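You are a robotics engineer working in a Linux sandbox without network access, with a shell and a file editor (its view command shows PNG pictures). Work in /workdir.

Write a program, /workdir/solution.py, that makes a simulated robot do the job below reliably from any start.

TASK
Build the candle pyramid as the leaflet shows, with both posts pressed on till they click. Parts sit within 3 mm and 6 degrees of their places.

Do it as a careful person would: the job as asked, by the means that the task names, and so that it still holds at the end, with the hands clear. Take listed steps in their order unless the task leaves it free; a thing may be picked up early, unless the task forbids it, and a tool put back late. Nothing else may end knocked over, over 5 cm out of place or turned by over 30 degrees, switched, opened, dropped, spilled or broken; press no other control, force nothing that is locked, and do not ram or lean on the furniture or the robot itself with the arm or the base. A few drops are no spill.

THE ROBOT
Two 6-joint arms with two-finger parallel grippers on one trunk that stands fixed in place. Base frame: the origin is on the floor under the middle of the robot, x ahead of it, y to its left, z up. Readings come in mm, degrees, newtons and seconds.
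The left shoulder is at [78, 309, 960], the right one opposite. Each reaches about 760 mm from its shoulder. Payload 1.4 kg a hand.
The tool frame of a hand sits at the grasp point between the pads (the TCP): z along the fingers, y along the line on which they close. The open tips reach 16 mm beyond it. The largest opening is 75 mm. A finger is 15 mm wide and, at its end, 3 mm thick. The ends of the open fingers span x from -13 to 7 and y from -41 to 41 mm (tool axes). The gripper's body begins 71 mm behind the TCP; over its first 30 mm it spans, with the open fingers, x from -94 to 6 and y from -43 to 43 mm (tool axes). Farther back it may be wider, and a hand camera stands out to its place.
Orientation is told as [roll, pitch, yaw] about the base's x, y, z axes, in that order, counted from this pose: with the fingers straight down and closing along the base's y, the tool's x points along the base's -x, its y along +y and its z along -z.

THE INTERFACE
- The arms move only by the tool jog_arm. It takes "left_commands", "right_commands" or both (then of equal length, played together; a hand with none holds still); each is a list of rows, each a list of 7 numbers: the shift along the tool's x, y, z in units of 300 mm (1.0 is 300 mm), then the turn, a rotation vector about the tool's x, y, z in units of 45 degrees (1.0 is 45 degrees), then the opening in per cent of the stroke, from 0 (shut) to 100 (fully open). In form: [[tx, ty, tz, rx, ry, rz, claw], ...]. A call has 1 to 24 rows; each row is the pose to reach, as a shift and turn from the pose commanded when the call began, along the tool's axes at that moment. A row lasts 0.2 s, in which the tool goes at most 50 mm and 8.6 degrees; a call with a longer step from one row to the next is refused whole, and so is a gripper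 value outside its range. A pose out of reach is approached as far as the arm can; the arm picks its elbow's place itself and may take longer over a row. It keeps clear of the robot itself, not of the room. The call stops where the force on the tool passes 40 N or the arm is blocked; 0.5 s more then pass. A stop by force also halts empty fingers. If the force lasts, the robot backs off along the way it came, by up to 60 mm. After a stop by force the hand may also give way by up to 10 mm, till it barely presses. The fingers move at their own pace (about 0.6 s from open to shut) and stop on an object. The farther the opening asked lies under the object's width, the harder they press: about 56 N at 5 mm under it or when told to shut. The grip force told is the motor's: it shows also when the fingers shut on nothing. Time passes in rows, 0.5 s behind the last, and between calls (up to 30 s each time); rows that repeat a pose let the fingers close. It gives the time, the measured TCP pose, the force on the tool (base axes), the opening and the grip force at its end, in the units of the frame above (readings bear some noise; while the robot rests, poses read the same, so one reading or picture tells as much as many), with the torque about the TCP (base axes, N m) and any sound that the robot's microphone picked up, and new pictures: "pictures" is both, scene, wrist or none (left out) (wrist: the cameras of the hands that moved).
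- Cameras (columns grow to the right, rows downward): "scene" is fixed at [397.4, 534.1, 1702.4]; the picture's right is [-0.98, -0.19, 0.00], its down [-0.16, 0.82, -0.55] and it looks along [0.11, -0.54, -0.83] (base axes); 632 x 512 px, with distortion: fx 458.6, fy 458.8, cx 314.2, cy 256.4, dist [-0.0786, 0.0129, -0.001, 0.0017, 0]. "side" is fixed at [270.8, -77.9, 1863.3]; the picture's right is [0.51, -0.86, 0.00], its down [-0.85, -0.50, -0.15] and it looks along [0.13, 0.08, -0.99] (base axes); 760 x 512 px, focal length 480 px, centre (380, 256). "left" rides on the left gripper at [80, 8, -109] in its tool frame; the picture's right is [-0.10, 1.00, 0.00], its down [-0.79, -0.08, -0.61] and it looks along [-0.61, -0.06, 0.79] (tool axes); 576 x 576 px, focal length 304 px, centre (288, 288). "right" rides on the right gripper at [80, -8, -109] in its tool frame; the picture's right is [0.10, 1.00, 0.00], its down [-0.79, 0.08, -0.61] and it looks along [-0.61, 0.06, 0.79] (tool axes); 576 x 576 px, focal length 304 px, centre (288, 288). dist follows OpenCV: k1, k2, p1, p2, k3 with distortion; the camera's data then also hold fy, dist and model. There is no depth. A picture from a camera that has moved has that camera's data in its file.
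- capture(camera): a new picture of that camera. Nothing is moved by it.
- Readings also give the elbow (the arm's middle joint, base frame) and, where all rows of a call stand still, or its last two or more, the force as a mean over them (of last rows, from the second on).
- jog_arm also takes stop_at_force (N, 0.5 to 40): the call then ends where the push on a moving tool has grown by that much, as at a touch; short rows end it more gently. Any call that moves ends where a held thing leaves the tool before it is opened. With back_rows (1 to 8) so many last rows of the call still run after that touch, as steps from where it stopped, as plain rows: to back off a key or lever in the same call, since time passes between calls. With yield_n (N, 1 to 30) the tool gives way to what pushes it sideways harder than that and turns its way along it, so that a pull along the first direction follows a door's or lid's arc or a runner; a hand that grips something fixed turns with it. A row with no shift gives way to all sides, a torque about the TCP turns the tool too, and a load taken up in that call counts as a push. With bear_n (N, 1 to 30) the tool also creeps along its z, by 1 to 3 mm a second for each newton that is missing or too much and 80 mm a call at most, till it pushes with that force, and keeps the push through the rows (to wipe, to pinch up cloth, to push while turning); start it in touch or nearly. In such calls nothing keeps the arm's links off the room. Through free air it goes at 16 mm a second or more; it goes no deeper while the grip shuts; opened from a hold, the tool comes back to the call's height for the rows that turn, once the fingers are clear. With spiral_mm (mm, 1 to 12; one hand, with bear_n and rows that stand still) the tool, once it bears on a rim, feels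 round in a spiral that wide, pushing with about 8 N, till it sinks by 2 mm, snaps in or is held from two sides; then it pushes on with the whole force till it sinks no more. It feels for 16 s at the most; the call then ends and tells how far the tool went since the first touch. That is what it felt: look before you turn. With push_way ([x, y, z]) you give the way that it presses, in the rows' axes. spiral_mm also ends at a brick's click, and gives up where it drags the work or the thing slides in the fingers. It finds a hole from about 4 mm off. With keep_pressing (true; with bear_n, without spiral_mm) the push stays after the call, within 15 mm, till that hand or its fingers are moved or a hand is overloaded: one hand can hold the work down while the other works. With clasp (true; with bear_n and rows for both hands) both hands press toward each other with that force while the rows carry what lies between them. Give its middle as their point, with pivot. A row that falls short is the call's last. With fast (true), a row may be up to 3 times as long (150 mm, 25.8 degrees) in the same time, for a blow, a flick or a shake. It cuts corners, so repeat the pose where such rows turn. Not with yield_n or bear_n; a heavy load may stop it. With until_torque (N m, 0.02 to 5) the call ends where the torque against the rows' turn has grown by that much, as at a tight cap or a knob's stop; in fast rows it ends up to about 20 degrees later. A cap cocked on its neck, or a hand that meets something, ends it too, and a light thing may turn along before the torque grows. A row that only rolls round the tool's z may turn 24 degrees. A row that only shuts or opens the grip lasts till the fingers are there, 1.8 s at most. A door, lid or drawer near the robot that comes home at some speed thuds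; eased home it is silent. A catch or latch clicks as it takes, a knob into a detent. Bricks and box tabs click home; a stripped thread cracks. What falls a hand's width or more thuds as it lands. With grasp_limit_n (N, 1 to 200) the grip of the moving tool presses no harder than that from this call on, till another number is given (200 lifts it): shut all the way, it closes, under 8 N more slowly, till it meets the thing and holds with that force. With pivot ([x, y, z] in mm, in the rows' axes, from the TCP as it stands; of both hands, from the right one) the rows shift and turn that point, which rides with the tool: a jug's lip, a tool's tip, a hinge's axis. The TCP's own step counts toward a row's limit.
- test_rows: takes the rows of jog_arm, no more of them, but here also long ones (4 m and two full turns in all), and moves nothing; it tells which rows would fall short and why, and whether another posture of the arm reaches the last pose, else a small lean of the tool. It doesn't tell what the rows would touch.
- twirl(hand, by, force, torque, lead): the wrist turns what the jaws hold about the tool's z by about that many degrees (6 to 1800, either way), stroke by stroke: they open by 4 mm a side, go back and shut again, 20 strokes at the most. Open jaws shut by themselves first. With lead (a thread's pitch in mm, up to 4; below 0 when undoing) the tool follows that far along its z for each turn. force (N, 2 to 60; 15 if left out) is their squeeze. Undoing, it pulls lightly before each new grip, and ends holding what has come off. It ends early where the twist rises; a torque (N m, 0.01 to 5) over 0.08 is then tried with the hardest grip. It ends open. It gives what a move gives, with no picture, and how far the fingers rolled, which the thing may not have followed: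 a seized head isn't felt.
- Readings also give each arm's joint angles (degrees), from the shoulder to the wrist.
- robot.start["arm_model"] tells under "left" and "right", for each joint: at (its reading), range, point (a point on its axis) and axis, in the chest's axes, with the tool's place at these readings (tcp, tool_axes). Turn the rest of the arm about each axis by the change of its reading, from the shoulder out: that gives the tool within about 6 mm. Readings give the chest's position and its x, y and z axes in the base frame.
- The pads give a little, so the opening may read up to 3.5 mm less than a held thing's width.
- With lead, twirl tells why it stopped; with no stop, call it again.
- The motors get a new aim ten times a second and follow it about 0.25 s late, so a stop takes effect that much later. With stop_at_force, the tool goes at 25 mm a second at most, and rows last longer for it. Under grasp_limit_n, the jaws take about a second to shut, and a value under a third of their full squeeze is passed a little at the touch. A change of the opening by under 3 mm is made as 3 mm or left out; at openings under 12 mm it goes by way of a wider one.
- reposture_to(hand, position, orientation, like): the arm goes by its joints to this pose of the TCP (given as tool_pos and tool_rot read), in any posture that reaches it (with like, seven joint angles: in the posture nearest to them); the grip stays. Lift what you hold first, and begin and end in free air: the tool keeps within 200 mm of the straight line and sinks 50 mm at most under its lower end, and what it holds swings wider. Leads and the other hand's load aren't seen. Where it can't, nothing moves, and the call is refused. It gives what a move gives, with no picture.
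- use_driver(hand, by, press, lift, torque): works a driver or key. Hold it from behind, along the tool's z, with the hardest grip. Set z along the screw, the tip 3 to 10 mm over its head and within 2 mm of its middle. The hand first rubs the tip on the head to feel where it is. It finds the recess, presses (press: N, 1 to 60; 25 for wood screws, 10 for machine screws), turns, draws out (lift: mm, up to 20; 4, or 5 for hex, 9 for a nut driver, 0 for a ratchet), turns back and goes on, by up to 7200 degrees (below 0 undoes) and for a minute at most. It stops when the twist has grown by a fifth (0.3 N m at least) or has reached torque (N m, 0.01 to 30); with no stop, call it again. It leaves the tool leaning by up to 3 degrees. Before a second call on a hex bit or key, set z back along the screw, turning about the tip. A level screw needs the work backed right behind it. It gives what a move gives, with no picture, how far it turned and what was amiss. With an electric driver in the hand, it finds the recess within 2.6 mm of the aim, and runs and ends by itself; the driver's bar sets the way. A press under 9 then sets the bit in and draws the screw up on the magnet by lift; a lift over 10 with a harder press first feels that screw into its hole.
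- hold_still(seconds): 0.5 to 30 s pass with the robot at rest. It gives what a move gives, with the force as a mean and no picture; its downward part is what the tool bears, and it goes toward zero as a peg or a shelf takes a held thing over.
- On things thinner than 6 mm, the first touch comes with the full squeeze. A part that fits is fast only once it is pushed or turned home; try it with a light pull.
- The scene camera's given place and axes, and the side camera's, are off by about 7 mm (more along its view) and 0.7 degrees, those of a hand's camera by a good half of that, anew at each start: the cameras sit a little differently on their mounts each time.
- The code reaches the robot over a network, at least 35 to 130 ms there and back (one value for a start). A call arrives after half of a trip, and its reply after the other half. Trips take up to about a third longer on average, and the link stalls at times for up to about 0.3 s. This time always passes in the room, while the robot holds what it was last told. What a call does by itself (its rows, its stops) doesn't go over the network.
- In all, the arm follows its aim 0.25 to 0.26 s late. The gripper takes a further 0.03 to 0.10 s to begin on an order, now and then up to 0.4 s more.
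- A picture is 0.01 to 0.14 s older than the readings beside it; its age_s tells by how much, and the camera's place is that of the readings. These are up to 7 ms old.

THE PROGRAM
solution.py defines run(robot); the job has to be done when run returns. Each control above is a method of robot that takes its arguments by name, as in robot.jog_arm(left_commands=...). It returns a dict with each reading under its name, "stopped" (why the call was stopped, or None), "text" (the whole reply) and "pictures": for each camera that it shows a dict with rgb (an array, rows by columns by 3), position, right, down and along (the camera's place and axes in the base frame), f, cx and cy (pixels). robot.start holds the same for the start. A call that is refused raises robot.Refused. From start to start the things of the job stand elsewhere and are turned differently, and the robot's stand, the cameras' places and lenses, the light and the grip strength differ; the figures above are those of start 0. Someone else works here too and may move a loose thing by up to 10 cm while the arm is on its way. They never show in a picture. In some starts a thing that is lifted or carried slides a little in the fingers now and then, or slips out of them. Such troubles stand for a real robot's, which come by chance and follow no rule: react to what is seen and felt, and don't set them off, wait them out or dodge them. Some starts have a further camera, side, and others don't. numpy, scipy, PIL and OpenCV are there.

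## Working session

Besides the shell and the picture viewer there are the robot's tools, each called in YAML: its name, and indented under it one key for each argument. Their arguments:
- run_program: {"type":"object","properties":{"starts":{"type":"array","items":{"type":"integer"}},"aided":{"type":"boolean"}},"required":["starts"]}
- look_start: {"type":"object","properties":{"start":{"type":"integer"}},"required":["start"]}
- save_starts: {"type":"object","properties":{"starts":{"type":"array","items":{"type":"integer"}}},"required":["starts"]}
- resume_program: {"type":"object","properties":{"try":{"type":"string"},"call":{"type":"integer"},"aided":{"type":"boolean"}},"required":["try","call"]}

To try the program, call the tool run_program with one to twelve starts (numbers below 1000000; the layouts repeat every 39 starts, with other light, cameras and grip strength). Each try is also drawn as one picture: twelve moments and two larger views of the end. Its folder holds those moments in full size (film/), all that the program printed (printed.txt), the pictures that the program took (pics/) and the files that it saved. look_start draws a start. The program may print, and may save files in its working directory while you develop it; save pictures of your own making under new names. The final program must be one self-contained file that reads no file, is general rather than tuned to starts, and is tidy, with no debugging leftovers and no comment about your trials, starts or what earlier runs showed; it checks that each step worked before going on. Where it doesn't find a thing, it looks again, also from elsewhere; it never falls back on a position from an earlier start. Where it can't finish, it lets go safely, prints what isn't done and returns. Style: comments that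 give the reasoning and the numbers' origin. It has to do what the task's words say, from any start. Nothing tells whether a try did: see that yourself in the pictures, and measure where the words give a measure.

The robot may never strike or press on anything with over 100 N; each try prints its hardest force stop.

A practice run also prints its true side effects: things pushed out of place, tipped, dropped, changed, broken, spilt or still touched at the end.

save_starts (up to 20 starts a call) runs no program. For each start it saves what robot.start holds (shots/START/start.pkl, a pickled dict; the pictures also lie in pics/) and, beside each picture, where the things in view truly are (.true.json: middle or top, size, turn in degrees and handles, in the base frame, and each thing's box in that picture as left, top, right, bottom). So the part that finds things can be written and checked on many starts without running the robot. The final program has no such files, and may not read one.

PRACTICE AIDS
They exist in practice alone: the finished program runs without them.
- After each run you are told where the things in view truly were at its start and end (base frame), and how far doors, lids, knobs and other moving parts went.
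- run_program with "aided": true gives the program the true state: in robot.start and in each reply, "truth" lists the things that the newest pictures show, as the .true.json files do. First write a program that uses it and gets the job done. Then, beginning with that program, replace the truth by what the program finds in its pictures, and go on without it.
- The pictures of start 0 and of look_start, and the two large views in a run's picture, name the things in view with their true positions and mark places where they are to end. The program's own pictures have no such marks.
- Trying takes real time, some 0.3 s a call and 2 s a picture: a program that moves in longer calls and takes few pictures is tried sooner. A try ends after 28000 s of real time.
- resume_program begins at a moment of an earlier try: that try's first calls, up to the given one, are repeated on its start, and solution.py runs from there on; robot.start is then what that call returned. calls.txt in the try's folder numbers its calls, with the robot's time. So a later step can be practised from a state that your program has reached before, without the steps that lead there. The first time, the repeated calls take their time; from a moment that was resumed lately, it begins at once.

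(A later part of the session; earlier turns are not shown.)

```bash
cd /workdir; ls; wc -l src/*
```

```text
dev
exp
pics
runs
shots
solution.py
src
start0
v
   77 src/10_poses.py
  261 src/20_arm.py
  211 src/30_shapes.py
  151 src/40_vision.py
  174 src/50_finding.py
  332 src/60_bench.py
  169 src/70_plan.py
  306 src/80_job.py
  188 src/90_run.py
 1869 total
```

```bash
cd /workdir; cat src/10_poses.py src/20_arm.py
```

```text
from contextlib import suppress
from copy import copy
from itertools import chain, islice, product

import cv2
import numpy as np
from scipy.ndimage import distance_transform_edt
from scipy.optimize import least_squares
from scipy.sparse.csgraph import dijkstra
from scipy.spatial.distance import cdist
from scipy.spatial.transform import Rotation

# --------------------------------------------------------------------------------------------
# Poses are 4 x 4 matrices in mm; angles are in degrees. Most helpers also take stacks of them.
# --------------------------------------------------------------------------------------------

norm, inv = np.linalg.norm, np.linalg.inv


def shift(x=0.0, y=0.0, z=0.0):
    place = np.stack(np.broadcast_arrays(x, y, z), -1)
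    pose = np.tile(np.eye(4), place.shape[:-1] + (1, 1))
    pose[..., :3, 3] = place
    return pose


def turn(axis, degrees):
    i, j = {"x": (1, 2), "y": (2, 0), "z": (0, 1)}[axis]
    angle = np.radians(degrees)
    pose = np.tile(np.eye(4), np.shape(angle) + (1, 1))
    pose[..., i, i] = pose[..., j, j] = np.cos(angle)
    pose[..., j, i], pose[..., i, j] = np.sin(angle), -np.sin(angle)
    return pose


def carry(pose, points):
    """Points given in the frame of a pose, in the frame that the pose is given in."""
    return np.asarray(points) @ np.swapaxes(pose[..., :3, :3], -1, -2) + (
        pose[..., None, :3, 3] if pose.ndim > 2 else pose[:3, 3])


def nudged(pose, step, centre):
    """The pose after a shift (step[:3]) and a turn (rotation vector step[3:]) about a centre."""
    move = shift(*(centre + step[:3]))
    move[:3, :3] = Rotation.from_rotvec(step[3:], degrees=True).as_matrix()
    return move @ shift(*-centre) @ pose


def gap(start, end, centre):
    """The step that nudged() needs to get from one pose to another."""
    move = end @ inv(start)
    return np.r_[carry(move, centre) - centre,
                 Rotation.from_matrix(move[:3, :3]).as_rotvec(degrees=True)]


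def bearing(vector):
    return np.degrees(np.arctan2(vector[..., 1], vector[..., 0]))


def lean(pose):
    """Angle between a pose's z axis and the vertical."""
    return np.degrees(np.arccos(np.clip(pose[..., 2, 2], -1, 1)))


def circle(radius, count, height=0.0):
    angle = np.arange(count) * 2 * np.pi / count
    return np.c_[radius * np.cos(angle), radius * np.sin(angle), np.full(count, height)]


FINGERS_DOWN = turn("y", 180)


def hand_pose(place, yaw, tilt):
    """A tool pose whose fingers close level and point ahead of straight down by tilt."""
    return shift(*place) @ turn("z", yaw) @ turn("y", -np.asarray(tilt)) @ FINGERS_DOWN


# --------------------------------------------------------------------------------------------
# The arms
# --------------------------------------------------------------------------------------------

# Link lengths and joint ranges are those of robot.start["arm_model"]; the ranges are cut by the
# few degrees that an aim has to lie ahead of a joint, and so that the elbow never locks straight.
WRIST_TO_TOOL = turn("y", 90) @ shift(44, 0, 166.3)
UPPER_ARM, FOREARM = 264.0, np.hypot(245, 60)
LOWEST = np.array([-140, -80, 30, -84, 7, -113])
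HIGHEST = np.array([165, 110, 168, 84, 173, 113])
# Per joint, in degrees: how far the aim must lead before friction lets the link go, and how far
# the motor, whose angle is what is read, runs ahead of the link in the gears' play.
FRICTION = np.array([0.5, 1.35, 1.1, 1.2, 0.92, 0.75])
BALANCE = np.array([0, -0.15, -0.4, 0, 0, 0])  # the middle of that band, against the arm's weight
PLAY = np.array([0.25, 0.08, 0.04, 0.06, 0.06, 0.08])
TRAIL = np.array([0.35, 0, 0.4, 1, 1, 0.85])  # rows by which the joints trail the shoulder
SAG = np.array([0.7, 0.35, 0.45])  # degrees that the lifting joints give with the arm stretched out
STIFFNESS = np.array([80, 80, 80, 10, 10, 10])  # N m per radian, from torque readings against lead
STROKE = 75.0
# One stage of a run-in, about 8.5 mm down, and the joints that steer it: shoulder and wrist.
RUN_IN = np.array([0, 1.1, 0, -0.8, 0.6, 0.4])
SHOULDER, PLUMB, STEERING, TURNING = np.array([[0, 1, 0, 0, 0, 0], [0, 1, 0, 1, 0, 0],
                                               [0, 1, 0, 1, 1, 0], [0, 1, 0, 1, 1, 1]])


class Hitch(Exception):
    """A step did not work as planned; the caller may look again and try anew."""


def links(sign, q):
    """Poses of the elbow, the wrist and the tool; sign is 1 for the left arm, -1 for the right."""
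    q = np.moveaxis(np.asarray(q, float), -1, 0)
    elbow = (shift(60, 300 * sign, 960) @ turn("z", -sign * q[0]) @ shift(20) @ turn("y", q[1])
             @ shift(z=UPPER_ARM) @ turn("y", q[2] - 90))
    wrist = elbow @ shift(245, 0, 60) @ turn("y", q[3])
    tool = wrist @ shift(74) @ turn("z", sign * (q[4] - 90)) @ turn("x", -sign * q[5])
    return elbow, wrist, tool @ WRIST_TO_TOOL


def angles(sign, tool):
    """The inverse of links(). A pose that is too far away yields a straight elbow."""
    flange = tool @ inv(WRIST_TO_TOOL)
    centre = flange[..., :3, 3] - [60, 300 * sign, 960]
    swing = bearing(centre)
    flange = turn("z", -swing) @ flange
    pitch = np.arctan2(-flange[..., 2, 0], flange[..., 0, 0])
    sweep = np.degrees(np.arcsin(np.clip(flange[..., 1, 0], -1, 1)))
    rest = turn("z", -sweep) @ turn("y", -np.degrees(pitch)) @ flange
    roll = np.degrees(np.arctan2(rest[..., 2, 1], rest[..., 1, 1]))
    out = np.hypot(centre[..., 0], centre[..., 1]) - 20 - 74 * np.cos(pitch)
    up = centre[..., 2] + 74 * np.sin(pitch)
    bend = np.arccos(np.clip(
        (out ** 2 + up ** 2 - UPPER_ARM ** 2 - FOREARM ** 2) / (2 * UPPER_ARM * FOREARM), -1, 1))
    shoulder = np.degrees(np.arctan2(out, up) - np.arctan2(FOREARM * np.sin(bend),
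                                                           UPPER_ARM + FOREARM * np.cos(bend)))
    elbow = np.degrees(bend + np.arctan2(60, 245))
    return np.stack([-sign * swing, shoulder, elbow, np.degrees(pitch) - shoulder - elbow + 90,
                     90 + sign * sweep, -sign * roll], -1)


def joint_errors(flaws, q):
    """How far the links truly stand from their readings: six zero errors, and a sag of the three
    lifting joints that grows with the reach of the weight they carry."""
    upper, fore, hand = np.moveaxis(np.radians(np.cumsum(q[..., 1:4], -1) - [0, 90, 90]), -1, 0)
    hand = np.cos(hand) * (74 + 70 * np.sin(np.radians(q[..., 4])))
    fore = 1.25 * (245 * np.cos(fore) + 60 * np.sin(fore)) + hand
    upper = 1.6 * UPPER_ARM * np.sin(upper) + fore
    errors = flaws[:6] + np.zeros_like(q)
    errors[..., 1:4] += flaws[6:9] * np.stack([upper / 800, fore / 400, hand / 150], -1)
    return errors


class Arm:
    """One arm. Poses are true ones, as far as the calibration knows; q holds the links' angles as
    the robot counts them, and aim the angles that the motors were last told."""

    def __init__(self, robot, side):
        self.robot, self.side = robot, side
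        self.sign = 1 if side == "left" else -1
        self.flaws, self.trunk = np.r_[np.zeros(6), SAG], np.eye(4)
        self.grey = np.array([0.05, -0.12])  # the table's usual hue, till it has been measured
        self.claw, self.sounds = 100.0, ""
        self.load = self.hold = self.grip = None  # what is held, how, and its pose in the tool frame
        self.note(robot.start, stopped=True)
        self.astray = True  # whether the robot's own aim may differ from this one
        self.mount = self.given_mount = (inv(links(self.sign, self.aim)[2])
                                         @ camera_pose(robot.start["pictures"][side]))

    def note(self, reply, stopped=False):
        """Takes in the readings. After a stop, the aim is at or near the pose that is read."""
        roll, pitch, yaw = reply[self.side + "_tool_rot"]
        self.note_pose(shift(*reply[self.side + "_tool_pos"]) @ turn("z", yaw) @ turn("y", pitch)
                       @ turn("x", roll) @ FINGERS_DOWN, stopped)
        self.width = reply[self.side + "_width"]
        self.sounds += reply.get("heard", "")

    def note_pose(self, read, stopped=False):
        motors = angles(self.sign, read)
        if stopped:
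            self.aim = motors
        self.q = motors - PLAY * np.tanh((self.aim - motors) / 0.4)

    @property
    def tool(self):
        return self.links(self.q)[2]

    def links(self, q):
        return [self.trunk @ link for link in links(self.sign, q + joint_errors(self.flaws, q))]

    def angles(self, tool):
        """Angles that put the tool at a pose, and whether the joints allow them."""
        true = angles(self.sign, inv(self.trunk) @ tool)
        q = true - joint_errors(self.flaws, true - joint_errors(self.flaws, true))
        return q, ((q > LOWEST) & (q < HIGHEST)).all(-1) & (true[..., 2] > 20)

    def send(self, aims, **options):
        """Plays joint aims as rows, each counted from the aim at the start of its call."""
        for first in range(0, len(aims), 24):
            batch = np.array(aims[first:first + 24])
            steps = inv(links(self.sign, self.aim)[2]) @ links(self.sign, batch)[2]
            turns = Rotation.from_matrix(steps[:, :3, :3]).as_rotvec(degrees=True)
            rows = np.c_[steps[:, :3, 3] / 300, turns / 45, np.full(len(batch), self.claw)]
            try:
                reply = self.robot.jog_arm(**{self.side + "_commands": rows.tolist()}, **options)
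            except self.robot.Refused as refusal:
                raise Hitch(f"the {self.side} arm refused a move: {refusal}") from refusal
            self.aim = batch[-1]
            trouble = reply["stopped"] or ("out of reach" in reply["text"] and "out of reach")
            self.note(reply, bool(trouble))
            if trouble:
                self.astray = "commanded pose is now the measured one" not in trouble
            if self.astray:
                self.restate()
            if self.load and self.width < 1:
                self.load, trouble = None, f"the {self.load.kind.name} has slipped out"
            if trouble:
                raise Hitch(f"the {self.side} arm stopped: {trouble}")

    def restate(self):
        """Tells the robot the aim outright, as rows alone would carry a difference on for good."""
        pose = links(self.sign, self.aim)[2] @ inv(FINGERS_DOWN)
        with suppress(self.robot.Refused):
            reply = self.robot.reposture_to(
                hand=self.side, position=pose[:3, 3].tolist(), like=np.insert(self.aim, 2, 0).tolist(),
                orientation=Rotation.from_matrix(pose[:3, :3]).as_euler("xyz", degrees=True).tolist())
            self.astray = bool(reply["stopped"])
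            self.note(reply, self.astray)

    def rows_between(self, start, end, pace, ahead=0):
        """Steps of at most pace mm; a degree counts as 5.5 mm, as in a row's limits. A long move
        starts and ends gently, so that the soft arm does not swing. Each joint is told its way so
        many rows ahead."""
        count = 1
        while True:
            parts = np.minimum((np.arange(1, count + 1)[:, None] + ahead) / count, 1)
            path = start + (end - start) * (parts if count < 5 else np.sin(parts * np.pi / 2) ** 2)
            tools = links(self.sign, np.r_[[start], path])[2]
            steps = inv(tools[:-1]) @ tools[1:]
            degrees = max(np.degrees(Rotation.from_matrix(steps[:, :3, :3]).magnitude()).max(),
                          abs(np.diff(np.r_[[start], path], axis=0)).max())
            longest = max(norm(steps[:, :3, 3], axis=1).max(), 5.5 * degrees)
            if longest <= pace:
                return list(path)
            count += 1

    def follow(self, path, pace, rest=0):
        """Moves the links through a list of angles, good to a few mm. Each joint's aim runs ahead
        by most of its friction, and the move first waits for the joints that have to turn back.
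        In a fast move the joints that trail the others are also told their way earlier."""
        aims, last, lead = [self.aim], self.q, self.aim - self.q
        for q in path:
            way = np.sign(q - last) * (abs(q - last) > 0.1)
            needed = 0.8 * way * FRICTION + BALANCE
            lead, before = np.where(way * (needed - lead) > 0, needed, lead), lead
            if len(aims) == 1 and abs(lead - before).max() > 0.6:
                aims += self.rows_between(self.aim, last + lead, 40)
                aims += aims[-1:] * (pace < 20)
            aims += self.rows_between(aims[-1], q + lead, pace, TRAIL * (pace >= 20))
            last = q
        self.send(aims[1:] + aims[-1:] * rest)

    def closest(self, tool):
        """The angles that come closest to a pose, using a part of the reserve that the planned
        limits leave. A degree counts as a mm, so the hand leans before it leaves its way."""
        q, bounds = self.angles(tool)[0], (LOWEST - 3, HIGHEST + 3)
        if (q == np.clip(q, *bounds)).all():
            return q
        best = least_squares(lambda q: gap(self.links(q)[2], tool, tool[:3, 3]),
                             np.clip(q, *bounds), bounds=bounds)
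        if norm(best.fun) > 12:
            raise Hitch(f"the {self.side} arm cannot reach along a line")
        return best.x

    def slide(self, goal, pace=10):
        """Goes straight to a pose, by way of postures about 15 mm apart."""
        start = self.tool
        step = gap(start, goal, start[:3, 3])
        count = 1 + int(max(norm(step[:3]) / 15, norm(step[3:]) / 6))
        self.follow([self.closest(nudged(start, step * part, start[:3, 3]))
                     for part in np.arange(1, count + 1) / count], pace)

    def relax(self):
        """Takes the strain off whatever the hand is holding."""
        self.send(self.rows_between(self.aim, self.q + BALANCE, 25))

    def rates(self, point):
        """Shift of a point (tool frame) and turn of the tool per degree of each joint."""
        tools = self.links(self.q + np.eye(7, 6, -1) / 100)[2]
        return np.transpose([gap(tools[0], t, carry(tools[0], point)) * 100 for t in tools[1:]])

    def before(self, goal, stages, steering=STEERING):
        """The posture from which so many stages of descend() lead to a pose."""
        return self.angles(goal)[0] - stages * RUN_IN * steering

    def wind_up(self, goal, stages, steering):
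        self.slide(self.links(self.before(goal, stages, steering))[2], 12)

    def descend(self, goal, point, stages=1, steering=STEERING, newtons=0):
        """Takes the next of the stages that bring a point (tool frame) to its place at a goal pose.

        A joint that turns back has to cross its friction band, whose width is known only to some
        mm at the tool, while one that goes on keeps its lead and follows within about 1 mm. So as
        few joints as possible steer, each in one direction, and the others are left at rest."""
        weights = np.array([1, 1, 1, 0, 0, 1.2 * steering[5]])  # a degree of yaw is 1.2 mm at a post
        rates = weights[:, None] * self.rates(point) * steering
        error = weights * gap(self.tool, goal, carry(self.tool, point))
        step = np.linalg.solve(rates.T @ rates + 0.06 * np.eye(6), rates.T @ error) / stages
        way = np.sign(step) * (abs(step) > 0.08)
        taut = way * (self.aim - self.q - BALANCE) / FRICTION
        lead = way * FRICTION * np.where((taut > 0.4) & (taut < 1.7), (1 + taut) / 2, 1) + BALANCE
        self.send(np.linspace(self.aim, self.q + step + lead + self.strain(point, newtons), 5)[1:])

    def strain(self, point, newtons):
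        """The leads with which a point (tool frame) pushes straight down. The joints are springs of
        unlike stiffness: an aim straight below would fold the wrist and shove the work away."""
        return np.degrees(np.degrees(-newtons * self.rates(point)[2] / 1000) / STIFFNESS)

    def press(self, point, newtons):
        """Pushes down for half a second. The robot ends a hard push as blocked, which does no harm."""
        rest = self.q + self.strain(point, 2)
        ramp = self.rows_between(rest, self.q + self.strain(point, newtons), 42)
        with suppress(Hitch):
            self.send([rest, *ramp, ramp[-1], ramp[-1], *ramp[-2::-1], rest])

    def set_width(self, width):
        self.claw = float(np.clip(width / STROKE * 100, 0, 100))
        self.send([self.aim])

    def squeeze(self, newtons):
        self.claw = 0.0
        self.send([self.aim] * 2, grasp_limit_n=newtons)


def camera_pose(picture):
    """The camera's pose: x to the picture's right, y down it, z along the view."""
    pose = shift(*picture["position"])
    pose[:3, :3] = Rotation.from_matrix(
        np.transpose([picture["right"], picture["down"], picture["along"]])).as_matrix()
    return pose
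```

```bash
cd /workdir; cat src/30_shapes.py src/40_vision.py
```

```text
# --------------------------------------------------------------------------------------------
# The things' shapes. Sizes are in mm, measured by fitting these outlines to calibrated pictures.
# --------------------------------------------------------------------------------------------

TABLE, TRAY = 740.0, 749.0
# The slab that the arms stand on overhangs the table. Its size is as test_rows tells it.
SLAB_FRONT, SLAB_LEVELS = 160.0, np.array([795.0, 857.0])


def slab_distance(points):
    x, _, z = np.moveaxis(points, -1, 0)
    return np.hypot(np.maximum(x - SLAB_FRONT, 0), z - np.clip(z, *SLAB_LEVELS))


def behind_slab(points, eyes, margin):
    """Which sight lines pass through the slab, or within a margin before it."""
    ways = eyes - points
    parts = np.clip((SLAB_LEVELS - points[..., 2:]) / (ways[..., 2:] + 1e-9), 0, 1)
    return (points[..., :1] + parts * ways[..., :1] < SLAB_FRONT + margin).any(-1) & (
        points[..., 2] < SLAB_LEVELS[1])


def lathe(*profile, at=(0, 0), rims=(), drawn=True):
    """A turned piece: (radius, height) from the bottom up. Rims are further circles that show,
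    such as a bore's mouth. A piece that is not drawn only hides things and is kept clear of."""
    return np.array(profile, float), np.array([*at, 0.0]), rims, drawn


class Kind:
    """A shape, with its z axis up and its origin under it, prepared for drawing its outline.

    marks are heights on the axis around which, out to about patch, the thing shows a colour.
    rests are the leans at which it may lie, each with the origin's height over the ground."""

    def __init__(self, name, pieces, colour=None, marks=(), patch=6, rests=((0, 0),), block=None,
                 period=0):
        self.name, self.colour, self.marks, self.patch, self.rests = name, colour, marks, patch, rests
        self.passing = 0.36 if colour == "brass" else 0.5  # as a score; gleam hides many edges
        self.period = period  # degrees after which the shape repeats about z; 0 if it is round
        cones, flanks, creases = [], [], []
        for profile, at, rims, drawn in pieces:
            for (r0, z0), (r1, z1) in zip(profile, profile[1:]):
                if z1 > z0:
                    slope = (r1 - r0) / (z1 - z0)
                    cones.append((*at[:2], z0, z1, r0, slope))
                    count = drawn * int((z1 - z0) ** 0.75 * 0.8 + 0.3)
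                    flanks += [(*at[:2], z0 + rise, r0 + slope * rise, slope)
                               for rise in (np.arange(count) + 0.5) * (z1 - z0) / max(count, 1)]
            sides = np.diff(np.r_[[[0, profile[0, 1]]], profile, [[0, profile[-1, 1]]]], axis=0)
            normals = sides[:, ::-1] * [1, -1] / norm(sides, axis=1)[:, None]
            if drawn:
                creases += [self.crease(at, *corner, *normals[i:i + 2])
                            for i, corner in enumerate(profile)]
            creases += [self.crease(at, *rim, (0, 1), (0, -1)) for rim in rims]
        if block:
            creases += self.block_edges(np.array(block, float))
        self.cones, self.flanks = np.array(cones), np.reshape(flanks, (-1, 5))
        self.creases = np.concatenate(creases) if creases else np.zeros((0, 4, 3))
        self.height = self.cones[:, 3].max()
        self.radii = self.cones[:, 4] + np.maximum(
            self.cones[:, 5] * (self.cones[:, 3] - self.cones[:, 2]), 0)
        self.radius = (norm(self.cones[:, :2], axis=1) + self.radii).max()
        # Points all over the surface, to keep a carried thing clear of others.
        self.skin = np.concatenate([
            circle(radius, 6 + int(radius / 2.5), z) + (x, y, 0) for x, y, z0, z1, r0, slope in cones
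            for z in np.linspace(z0, z1, 2 + int((z1 - z0) / 20))
            for radius in np.arange(r0 + slope * (z - z0), 0, -25)])

    @staticmethod
    def crease(at, radius, height, below, above):
        """Points of a circle, each with its tangent and the normals of the faces that meet there."""
        out, up = circle(1, int(10 * np.sqrt(radius))), np.array([0, 0, 1.0])
        return np.stack([at + radius * out + height * up, np.cross(up, out),
                         below[0] * out + below[1] * up, above[0] * out + above[1] * up], 1)

    @staticmethod
    def block_edges(size):
        edges, axes = [], np.eye(3)
        for i, j, k in ((0, 1, 2), (1, 2, 0), (2, 0, 1)):
            for a, b in ((1, 1), (1, -1), (-1, 1), (-1, -1)):
                middle = (a * axes[j] + b * axes[k] + axes[2]) * size / 2
                edges.append([(middle + axes[i] * size * part, axes[i] * a * b, a * axes[j], b * axes[k])
                              for part in np.linspace(-0.45, 0.45, int(size[i] ** 0.65))])
        return edges

    def outline(self, eye):
        """Points and tangents of the edges that face an eye: creases and the cones' contours."""
        points, tangents, first, second = np.swapaxes(self.creases, 0, 1)
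        faces = ((eye - points) * first).sum(1) > 0, ((eye - points) * second).sum(1) > 0
        convex = (np.cross(first, second) * tangents).sum(1) * np.where(self.period == 180, 0, 1) <= 1e-9
        sharp = (first * second).sum(1) < 0.85
        keep = (faces[0] ^ faces[1]) & convex | faces[0] & faces[1] & sharp
        toward = eye - self.flanks[:, :3]
        radius, slope = self.flanks[:, 3:4], self.flanks[:, 4:5]
        cosine = (radius + slope * toward[:, 2:]) / norm(toward[:, :2], axis=1, keepdims=True)
        grazed = abs(cosine[:, 0]) < 1
        points, tangents = [points[keep]], [tangents[keep]]
        for side in (-1, 1):
            angle = np.radians(bearing(toward)) + side * np.arccos(np.clip(cosine[:, 0], -1, 1))
            out = np.c_[np.cos(angle), np.sin(angle), 0 * angle]
            points.append((self.flanks[:, :3] + radius * out)[grazed])
            tangents.append((slope * out + [0, 0, 1])[grazed])
        return np.concatenate(points), np.concatenate(tangents)


RINGS = [(70, 55), (70, -55), (-70, 55), (-70, -55)]
POST_PEGS = [(0, 70), (0, -70)]
SINGER_PEGS = circle(33, 3)[:, :2]

BASE = Kind("base", [
    lathe((108, 6), (108, 18.7), (105, 22)),
    lathe((15.7, 22), (15.7, 27.5), (2.9, 27.5), (2.9, 40.4), (1.3, 42)),
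    *[lathe((15.55, 22), (15.55, 30), at=at, rims=[(12.3, 30)]) for at in RINGS],
    *[lathe((4, 22), (4, 34.5), (2.5, 36), at=at) for at in POST_PEGS]],
    "brass", marks=[27], patch=13, period=180)
CUP = Kind("cup", [lathe((10.3, 0), (10.3, 9), (17, 11), (17, 13), (9.6, 13), (9.6, 27.3),
                         rims=[(8, 27.3)])],
           "brass", marks=[13], patch=14, rests=[(0, 0), (54, 8.3), (115, 20.2), (28, 4.8)])
SINGER = Kind("singer", [lathe((9.5, 0), (8.8, 28.5), (5, 33.5), (6.8, 37.5), (6.4, 43.5), (8.4, 43.5),
                               (8.4, 44.6), (5.9, 44.6), (5.9, 51.8), rims=[(8.8, 28.5)])],
              "red", marks=[6, 18], patch=9, rests=[(0, 0), (90, 9.5), (60, 8.2)])
CANDLE = Kind("candle", [lathe((7, 0), (7, 62.5), (2, 72.7)), lathe((1, 72), (1, 78), drawn=False)],
              "brass", marks=[24, 40, 56], rests=[(0, 0), (90, 7)])
TURNTABLE = Kind("turntable", [
    lathe((50, 1.5), (50, 6.6)), lathe((8.8, 6.6), (8.8, 39.6), rims=[(6.8, 39.6)]),
    *[lathe((2.7, 6.6), (2.7, 14.7), (1.7, 15.7), at=at) for at in SINGER_PEGS]],
    "green", marks=[6], patch=40, period=120)
POST = Kind("post", [lathe((9.9, 0), (9.9, 32), (7.5, 35.5), (9.9, 40.5), (7.5, 46.5), (9.9, 50.2),
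                           (9.9, 150.3), (3.85, 150.3), (3.85, 167), (1.9, 170))],
            "wood", marks=[60, 90, 120, 145], rests=[(0, 0), (90, 9.9), (12, 1)])
BAR = Kind("bar", [
    lathe((7.3, 13.5), (7.3, 18), rims=[(5.8, 18)]),
    *[lathe((11.5, 0), (11.5, 13.5), at=(0, y), drawn=False, rims=[(4.15, 13.5)] * (abs(y) == 70))
      for y in (-76, -70, -52, -35, -17, 0, 17, 35, 52, 70, 76)]],
    "brass", marks=[17], block=(24, 172, 13.5), period=180)
SPINDLE = Kind("spindle", [lathe((2.35, 0), (2.35, 150), (6.8, 150), (6.8, 165.8), (2.2, 165.8),
                                 (2.2, 178.5), (1.1, 180.5))],
               "brass", marks=[158], rests=[(0, 0), (88, 2.4)])
FAN = Kind("fan", [lathe((13.7, 11.5), (13.7, 17.3), (8.6, 20.2), (8.6, 35.3), (4.9, 39.6)),
                   lathe((83, 0), (83, 11), drawn=False)], "red", marks=[18, 30], patch=10)
# The slender things come standing in or on wooden holders, which stay on the trays.
HOLDERS = {CANDLE: Kind("holder", [lathe((12, 0), (12, 14), drawn=False)]),
           POST: Kind("holder", [lathe((4, 0), (4, 13), drawn=False)]),
           SPINDLE: Kind("holder", [lathe((10.5, 0), (10.5, 40), drawn=False)])}


class Thing:
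    def __init__(self, kind, pose):
        self.kind, self.pose = kind, pose
        self.score, self.seen = 0.0, 0  # from the last fit
        self.host = self.seat = None  # once built in: the thing that it sits on, and where

    def middle(self):
        return carry(self.pose, (0, 0, self.kind.height / 2))

    def extent(self):
        return np.hypot(self.kind.radius, self.kind.height / 2)

    def hides(self, points, eye):
        """Which points' sight lines cut one of the cones, shrunk so that its own edges stay."""
        lengths = norm(eye - points, axis=1, keepdims=True)
        way = (eye - points) / lengths
        close = norm(np.cross(self.middle() - points, way), axis=1) < self.extent()
        if close.any():
            x, y, z0, z1, r0, slope = self.kind.cones.T
            px, py, pz = carry(inv(self.pose), points[close]).T[..., None]
            dx, dy, dz = (way[close] @ self.pose[:3, :3] + 1e-9).T[..., None]
            ends = (z0 + 0.1 - pz) / dz, (z1 - 0.1 - pz) / dz
            enter = np.maximum(np.minimum(*ends), 0.3)
            leave = np.minimum(np.maximum(*ends), lengths[close])
            px, py, r, dr = px - x, py - y, r0 - 0.35 + slope * (pz - z0), slope * dz
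            a, b, c = dx * dx + dy * dy - dr * dr, px * dx + py * dy - r * dr, px * px + py * py - r * r
            inside = [(a * s + 2 * b) * s + c < 0
                      for s in (enter, leave, np.clip(-b / (a + 1e-12), enter, leave))]
            close[close] = (np.any(inside, 0) & (leave > enter)).any(1)
        return close

    def distance(self, points):
        """From points to the thing, its cones taken as cylinders; negative inside."""
        x, y, z0, z1 = self.kind.cones.T[:4]
        px, py, pz = carry(inv(self.pose), points).T[..., None]
        out, beyond = np.hypot(px - x, py - y) - self.kind.radii, np.maximum(z0 - pz, pz - z1)
        return (np.hypot(np.maximum(out, 0), np.maximum(beyond, 0))
                + np.minimum(np.maximum(out, beyond), 0)).min(1)


def hand_spheres(width):
    """Groups of spheres (x, y, z, radius) that fill the hand, in the tool frame: two fingers, the
    body, the wrist and the camera on its stalk. The fingers were measured in side views."""
    finger = []
    for z in (14.5, 9, 2, -7, -18, -31, -46, -62):
        back, radius = [np.interp(z, (-62, -50, -10, 16), sizes)
                        for sizes in ((-90, -66, -30, -7), (13, 12.2, 3.7, 1.5))]
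        finger += [(x, width / 2 + radius, z, radius)
                   for x in np.linspace(back + radius, 7 - radius, 4)]
    body = [(x, y, -85, 20) for x in (-77, -44, -11) for y in (-27, 0, 27)]
    wrist = [(-77, 0, -105, 16)] + [(-44, 0, z, 32) for z in (-115, -145, -175)]
    camera = [(x, 0, -122, 7) for x in (0, 15, 30, 45, 60)] + [(87, 0, -118, 24)]
    return [np.array(group) for group in (finger, np.multiply(finger, (1, -1, 1, 1)), body, wrist, camera)]


def arm_spheres(arm, q, width):
    """The hand's groups, the forearm and the wrist with its motor in the base frame, for one set
    of angles or a stack."""
    elbow, wrist, tool = arm.links(q)
    forearm = np.array([(x, 0, min(x, 60), 42) for x in (0, 50, 100, 150, 200, 245)])
    motors = np.array([(35, 0, 0, 40), (74, 0, 0, 40), (68, 0, 40, 36), (68, 0, 72, 39)])
    return [(carry(frame, group[:, :3]), group[:, 3]) for frame, group in
            zip([tool] * 5 + [elbow, wrist], hand_spheres(width) + [forearm, motors])]


# --------------------------------------------------------------------------------------------
# Pictures, and fitting outlines to them
# --------------------------------------------------------------------------------------------

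def sample(image, pixels):
    """Values between the pixels of an image that is stored in thousandths."""
    return cv2.remap(image, pixels.astype(np.float32), None, cv2.INTER_LINEAR,
                     borderMode=cv2.BORDER_REPLICATE) * np.float32(1e-3)


class Picture:
    """A hand camera's picture. Its pose starts as the arm's calibration has it."""

    def __init__(self, arm, raw, arms):
        self.arm, self.focal = arm, raw["f"]
        self.centre = np.array([raw["cx"], raw["cy"]]) - 0.5
        self.postures = {each: (each.q.copy(), each.width) for each in arms}
        # The square root evens out the contrast of edges in light and in shadow.
        tone = cv2.GaussianBlur(np.sqrt(raw["rgb"].astype(np.float32) + 4), (0, 0), 0.6)
        across, down = (cv2.Sobel(tone, -1, *order) / 8 for order in ((1, 0), (0, 1)))
        # Edge strength with its doubled direction, so that both polarities count alike.
        grain = cv2.GaussianBlur(np.dstack([(across ** 2 - down ** 2).sum(2),
                                            (2 * across * down).sum(2)]), (0, 0), 0.8)
        grain /= norm(grain, axis=2, keepdims=True) + 0.06
        self.tone, self.grain = np.int16(1000 * tone), np.int16(1000 * grain)
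        self.refresh()

    def reckoned(self):
        return self.arm.links(self.postures[self.arm][0])[2] @ self.arm.mount

    def refresh(self):
        """Takes over the latest calibration, and masks what the arms cover."""
        self.pose = self.reckoned()
        self.masked = np.zeros(self.tone.shape[:2], np.uint8)
        for arm, posture in self.postures.items():
            for centres, radii in arm_spheres(arm, *posture)[:4 if arm is self.arm else None]:
                corners = (centres[:, None] + (1.25 * radii + 1.2)[:, None, None]
                           * (circle(1, 8) @ self.pose[:3, :3].T)).reshape(-1, 3)
                pixels, depths = self.project(corners)
                if (depths > 15).sum() > 2:
                    hull = cv2.convexHull(pixels[depths > 15].round().astype(np.int32))
                    cv2.fillConvexPoly(self.masked, hull, 1)

    def project(self, points):
        local = (points - self.pose[:3, 3]) @ self.pose[:3, :3]
        return local[..., :2] / np.maximum(local[..., 2:], 1) * self.focal + self.centre, local[..., 2]

    def shows(self, points, things=()):
        pixels, depths = self.project(points)
        shown = (depths > 30) & ((pixels > 4) & (pixels < len(self.tone) - 5)).all(1)
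        shown[shown] = self.masked[tuple(pixels[shown].round().astype(int).T[::-1])] == 0
        shown &= ~behind_slab(points, self.pose[:3, 3], 6)
        for thing in things:
            shown[shown] = ~thing.hides(points[shown], self.pose[:3, 3])
        return shown

    def edges(self, thing, others):
        """A thing's visible edge points: places, pixels, normals in the picture, and the rates at
        which a shift in space moves them along these normals."""
        eye = self.pose[:3, 3]
        points, tangents = thing.kind.outline(carry(inv(thing.pose), eye))
        points, tangents = carry(thing.pose, points), tangents @ thing.pose[:3, :3].T
        way = (thing.middle() - eye) / norm(thing.middle() - eye)
        shown = self.shows(points, [thing] + [
            other for other in others if other is not thing
            and norm(np.cross(other.middle() - eye, way)) < other.extent() + thing.extent()])
        points, tangents = points[shown], tangents[shown]
        pixels, depths = self.project(points)
        planes = np.cross(points - eye, tangents)
        planes /= norm(planes @ self.pose[:3, :2], axis=1, keepdims=True) + 1e-9
        return points, pixels, planes @ self.pose[:3, :2], planes * self.focal / depths[:, None]

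    def search(self, pixels, normals, spread):
        """For each point the offset of the likeliest edge along its normal, and its weight."""
        offsets = np.arange(-int(5 * spread + 4), int(5 * spread + 5)) / 2
        line = pixels[:, None] + normals[:, None] * offsets[:, None]
        sideways = normals[:, None, ::-1] * [1, -1]
        tones = sum(sample(self.tone, line + side * sideways) for side in (-1, 0, 1)) / 3
        slopes = norm(tones[:, 3:] - tones[:, :-3], axis=2) / 1.5
        before, slope, after = slopes[:, :-2], slopes[:, 1:-1], slopes[:, 2:]
        peak = (slope >= before) & (slope > after)
        places = offsets[2:-3] + 0.25 + 0.25 * peak * (before - after) / np.minimum(
            before - 2 * slope + after, -1e-6)
        best = np.arange(len(pixels)), (peak * slope * np.exp(-0.5 * (places / spread) ** 2)).argmax(1)
        strength = (peak * slope)[best] ** 2
        return places[best], strength / (strength + 0.25)


def fit(pictures, things, movers, others, spreads=(3, 2, 1.5, 1, 1)):
    """Moves things and cameras till the things' outlines lie on the pictures' edges.

    Each mover is (members, frame, sigmas): its members move as one, and sigmas say how far it may
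    be off along and about the frame's axes. Each thing is told how many points of its outline
    were seen, and as its score the share of them that meet an edge: 0.5 to 0.8 in a true fit."""
    prior = np.concatenate([sigmas for _, _, sigmas in movers]).astype(float) ** -2
    frames, total = [frame for _, frame, _ in movers], np.zeros(len(prior))
    for spread in spreads:
        rows, offsets, weights, owners = [], [], [], []
        for picture in pictures:
            for number, thing in enumerate(things):
                points, pixels, normals, rates = picture.edges(thing, others)
                if len(points):
                    offset, weight = picture.search(pixels, normals, spread)
                    rows.append(np.hstack([
                        ((thing in members) - (picture in members)) * np.c_[
                            rates @ frame[:3, :3],
                            np.radians(np.cross(points - frame[:3, 3], rates)) @ frame[:3, :3]]
                        for (members, _, _), frame in zip(movers, frames)]))
                    offsets, weights, owners = [*offsets, offset], [*weights, weight], [
                        *owners, np.full(len(points), number)]
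        if not rows:
            for thing in things:
                thing.score, thing.seen = 0.0, 0
            return
        rows, offsets, weights, owners = map(np.concatenate, (rows, offsets, weights, owners))
        step = np.zeros(len(prior))
        for _ in range(5):
            trust = weights / (1 + ((offsets - rows @ step) / (0.4 * spread)) ** 2) / spread ** 2
            step = np.linalg.solve(rows.T @ (rows * trust[:, None]) + np.diag(prior),
                                   rows.T @ (trust * offsets) - prior * total)
        total += step
        for index, (members, _, _) in enumerate(movers):
            moved = frames[index] @ nudged(np.eye(4), step[6 * index:6 * index + 6], np.zeros(3))
            for member in members:
                member.pose = moved @ inv(frames[index]) @ member.pose
            frames[index] = moved
    hits = weights * (abs(offsets - rows @ step) < 0.8)
    for number, thing in enumerate(things):
        thing.seen = (owners == number).sum()
        thing.score = hits[owners == number].sum() / (thing.seen + 10)


def snap(pictures, thing, others, steps=8, levels=(0,)):
    """Shifts a thing over the ground to where its outline best meets edges of the same direction.
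    This reaches farther than fit(). Returns the mean agreement."""
    views = [(picture, *picture.edges(thing, others)[1:]) for picture in pictures]
    nearest = min(norm(picture.pose[:3, 3] - thing.middle()) for picture in pictures)
    shifts = np.arange(-steps, steps + 1) * nearest / 180
    grid = np.stack(np.meshgrid(shifts, shifts, levels), -1).reshape(-1, 3)
    votes, count = np.zeros(len(grid)), 10
    for picture, pixels, normals, _ in views:
        if len(pixels):
            moves = picture.project(thing.middle() + grid)[0] - picture.project(thing.middle())[0]
            doubled = np.c_[normals[:, 0] ** 2 - normals[:, 1] ** 2, 2 * normals.prod(1)]
            votes += np.maximum((sample(picture.grain, pixels + moves[:, None]) * doubled).sum(2), 0).sum(1)
            count += len(pixels)
    best = np.argmax(votes - 1e-3 * norm(grid, axis=1))
    thing.pose = shift(*grid[best]) @ thing.pose
    return votes[best] / count
```

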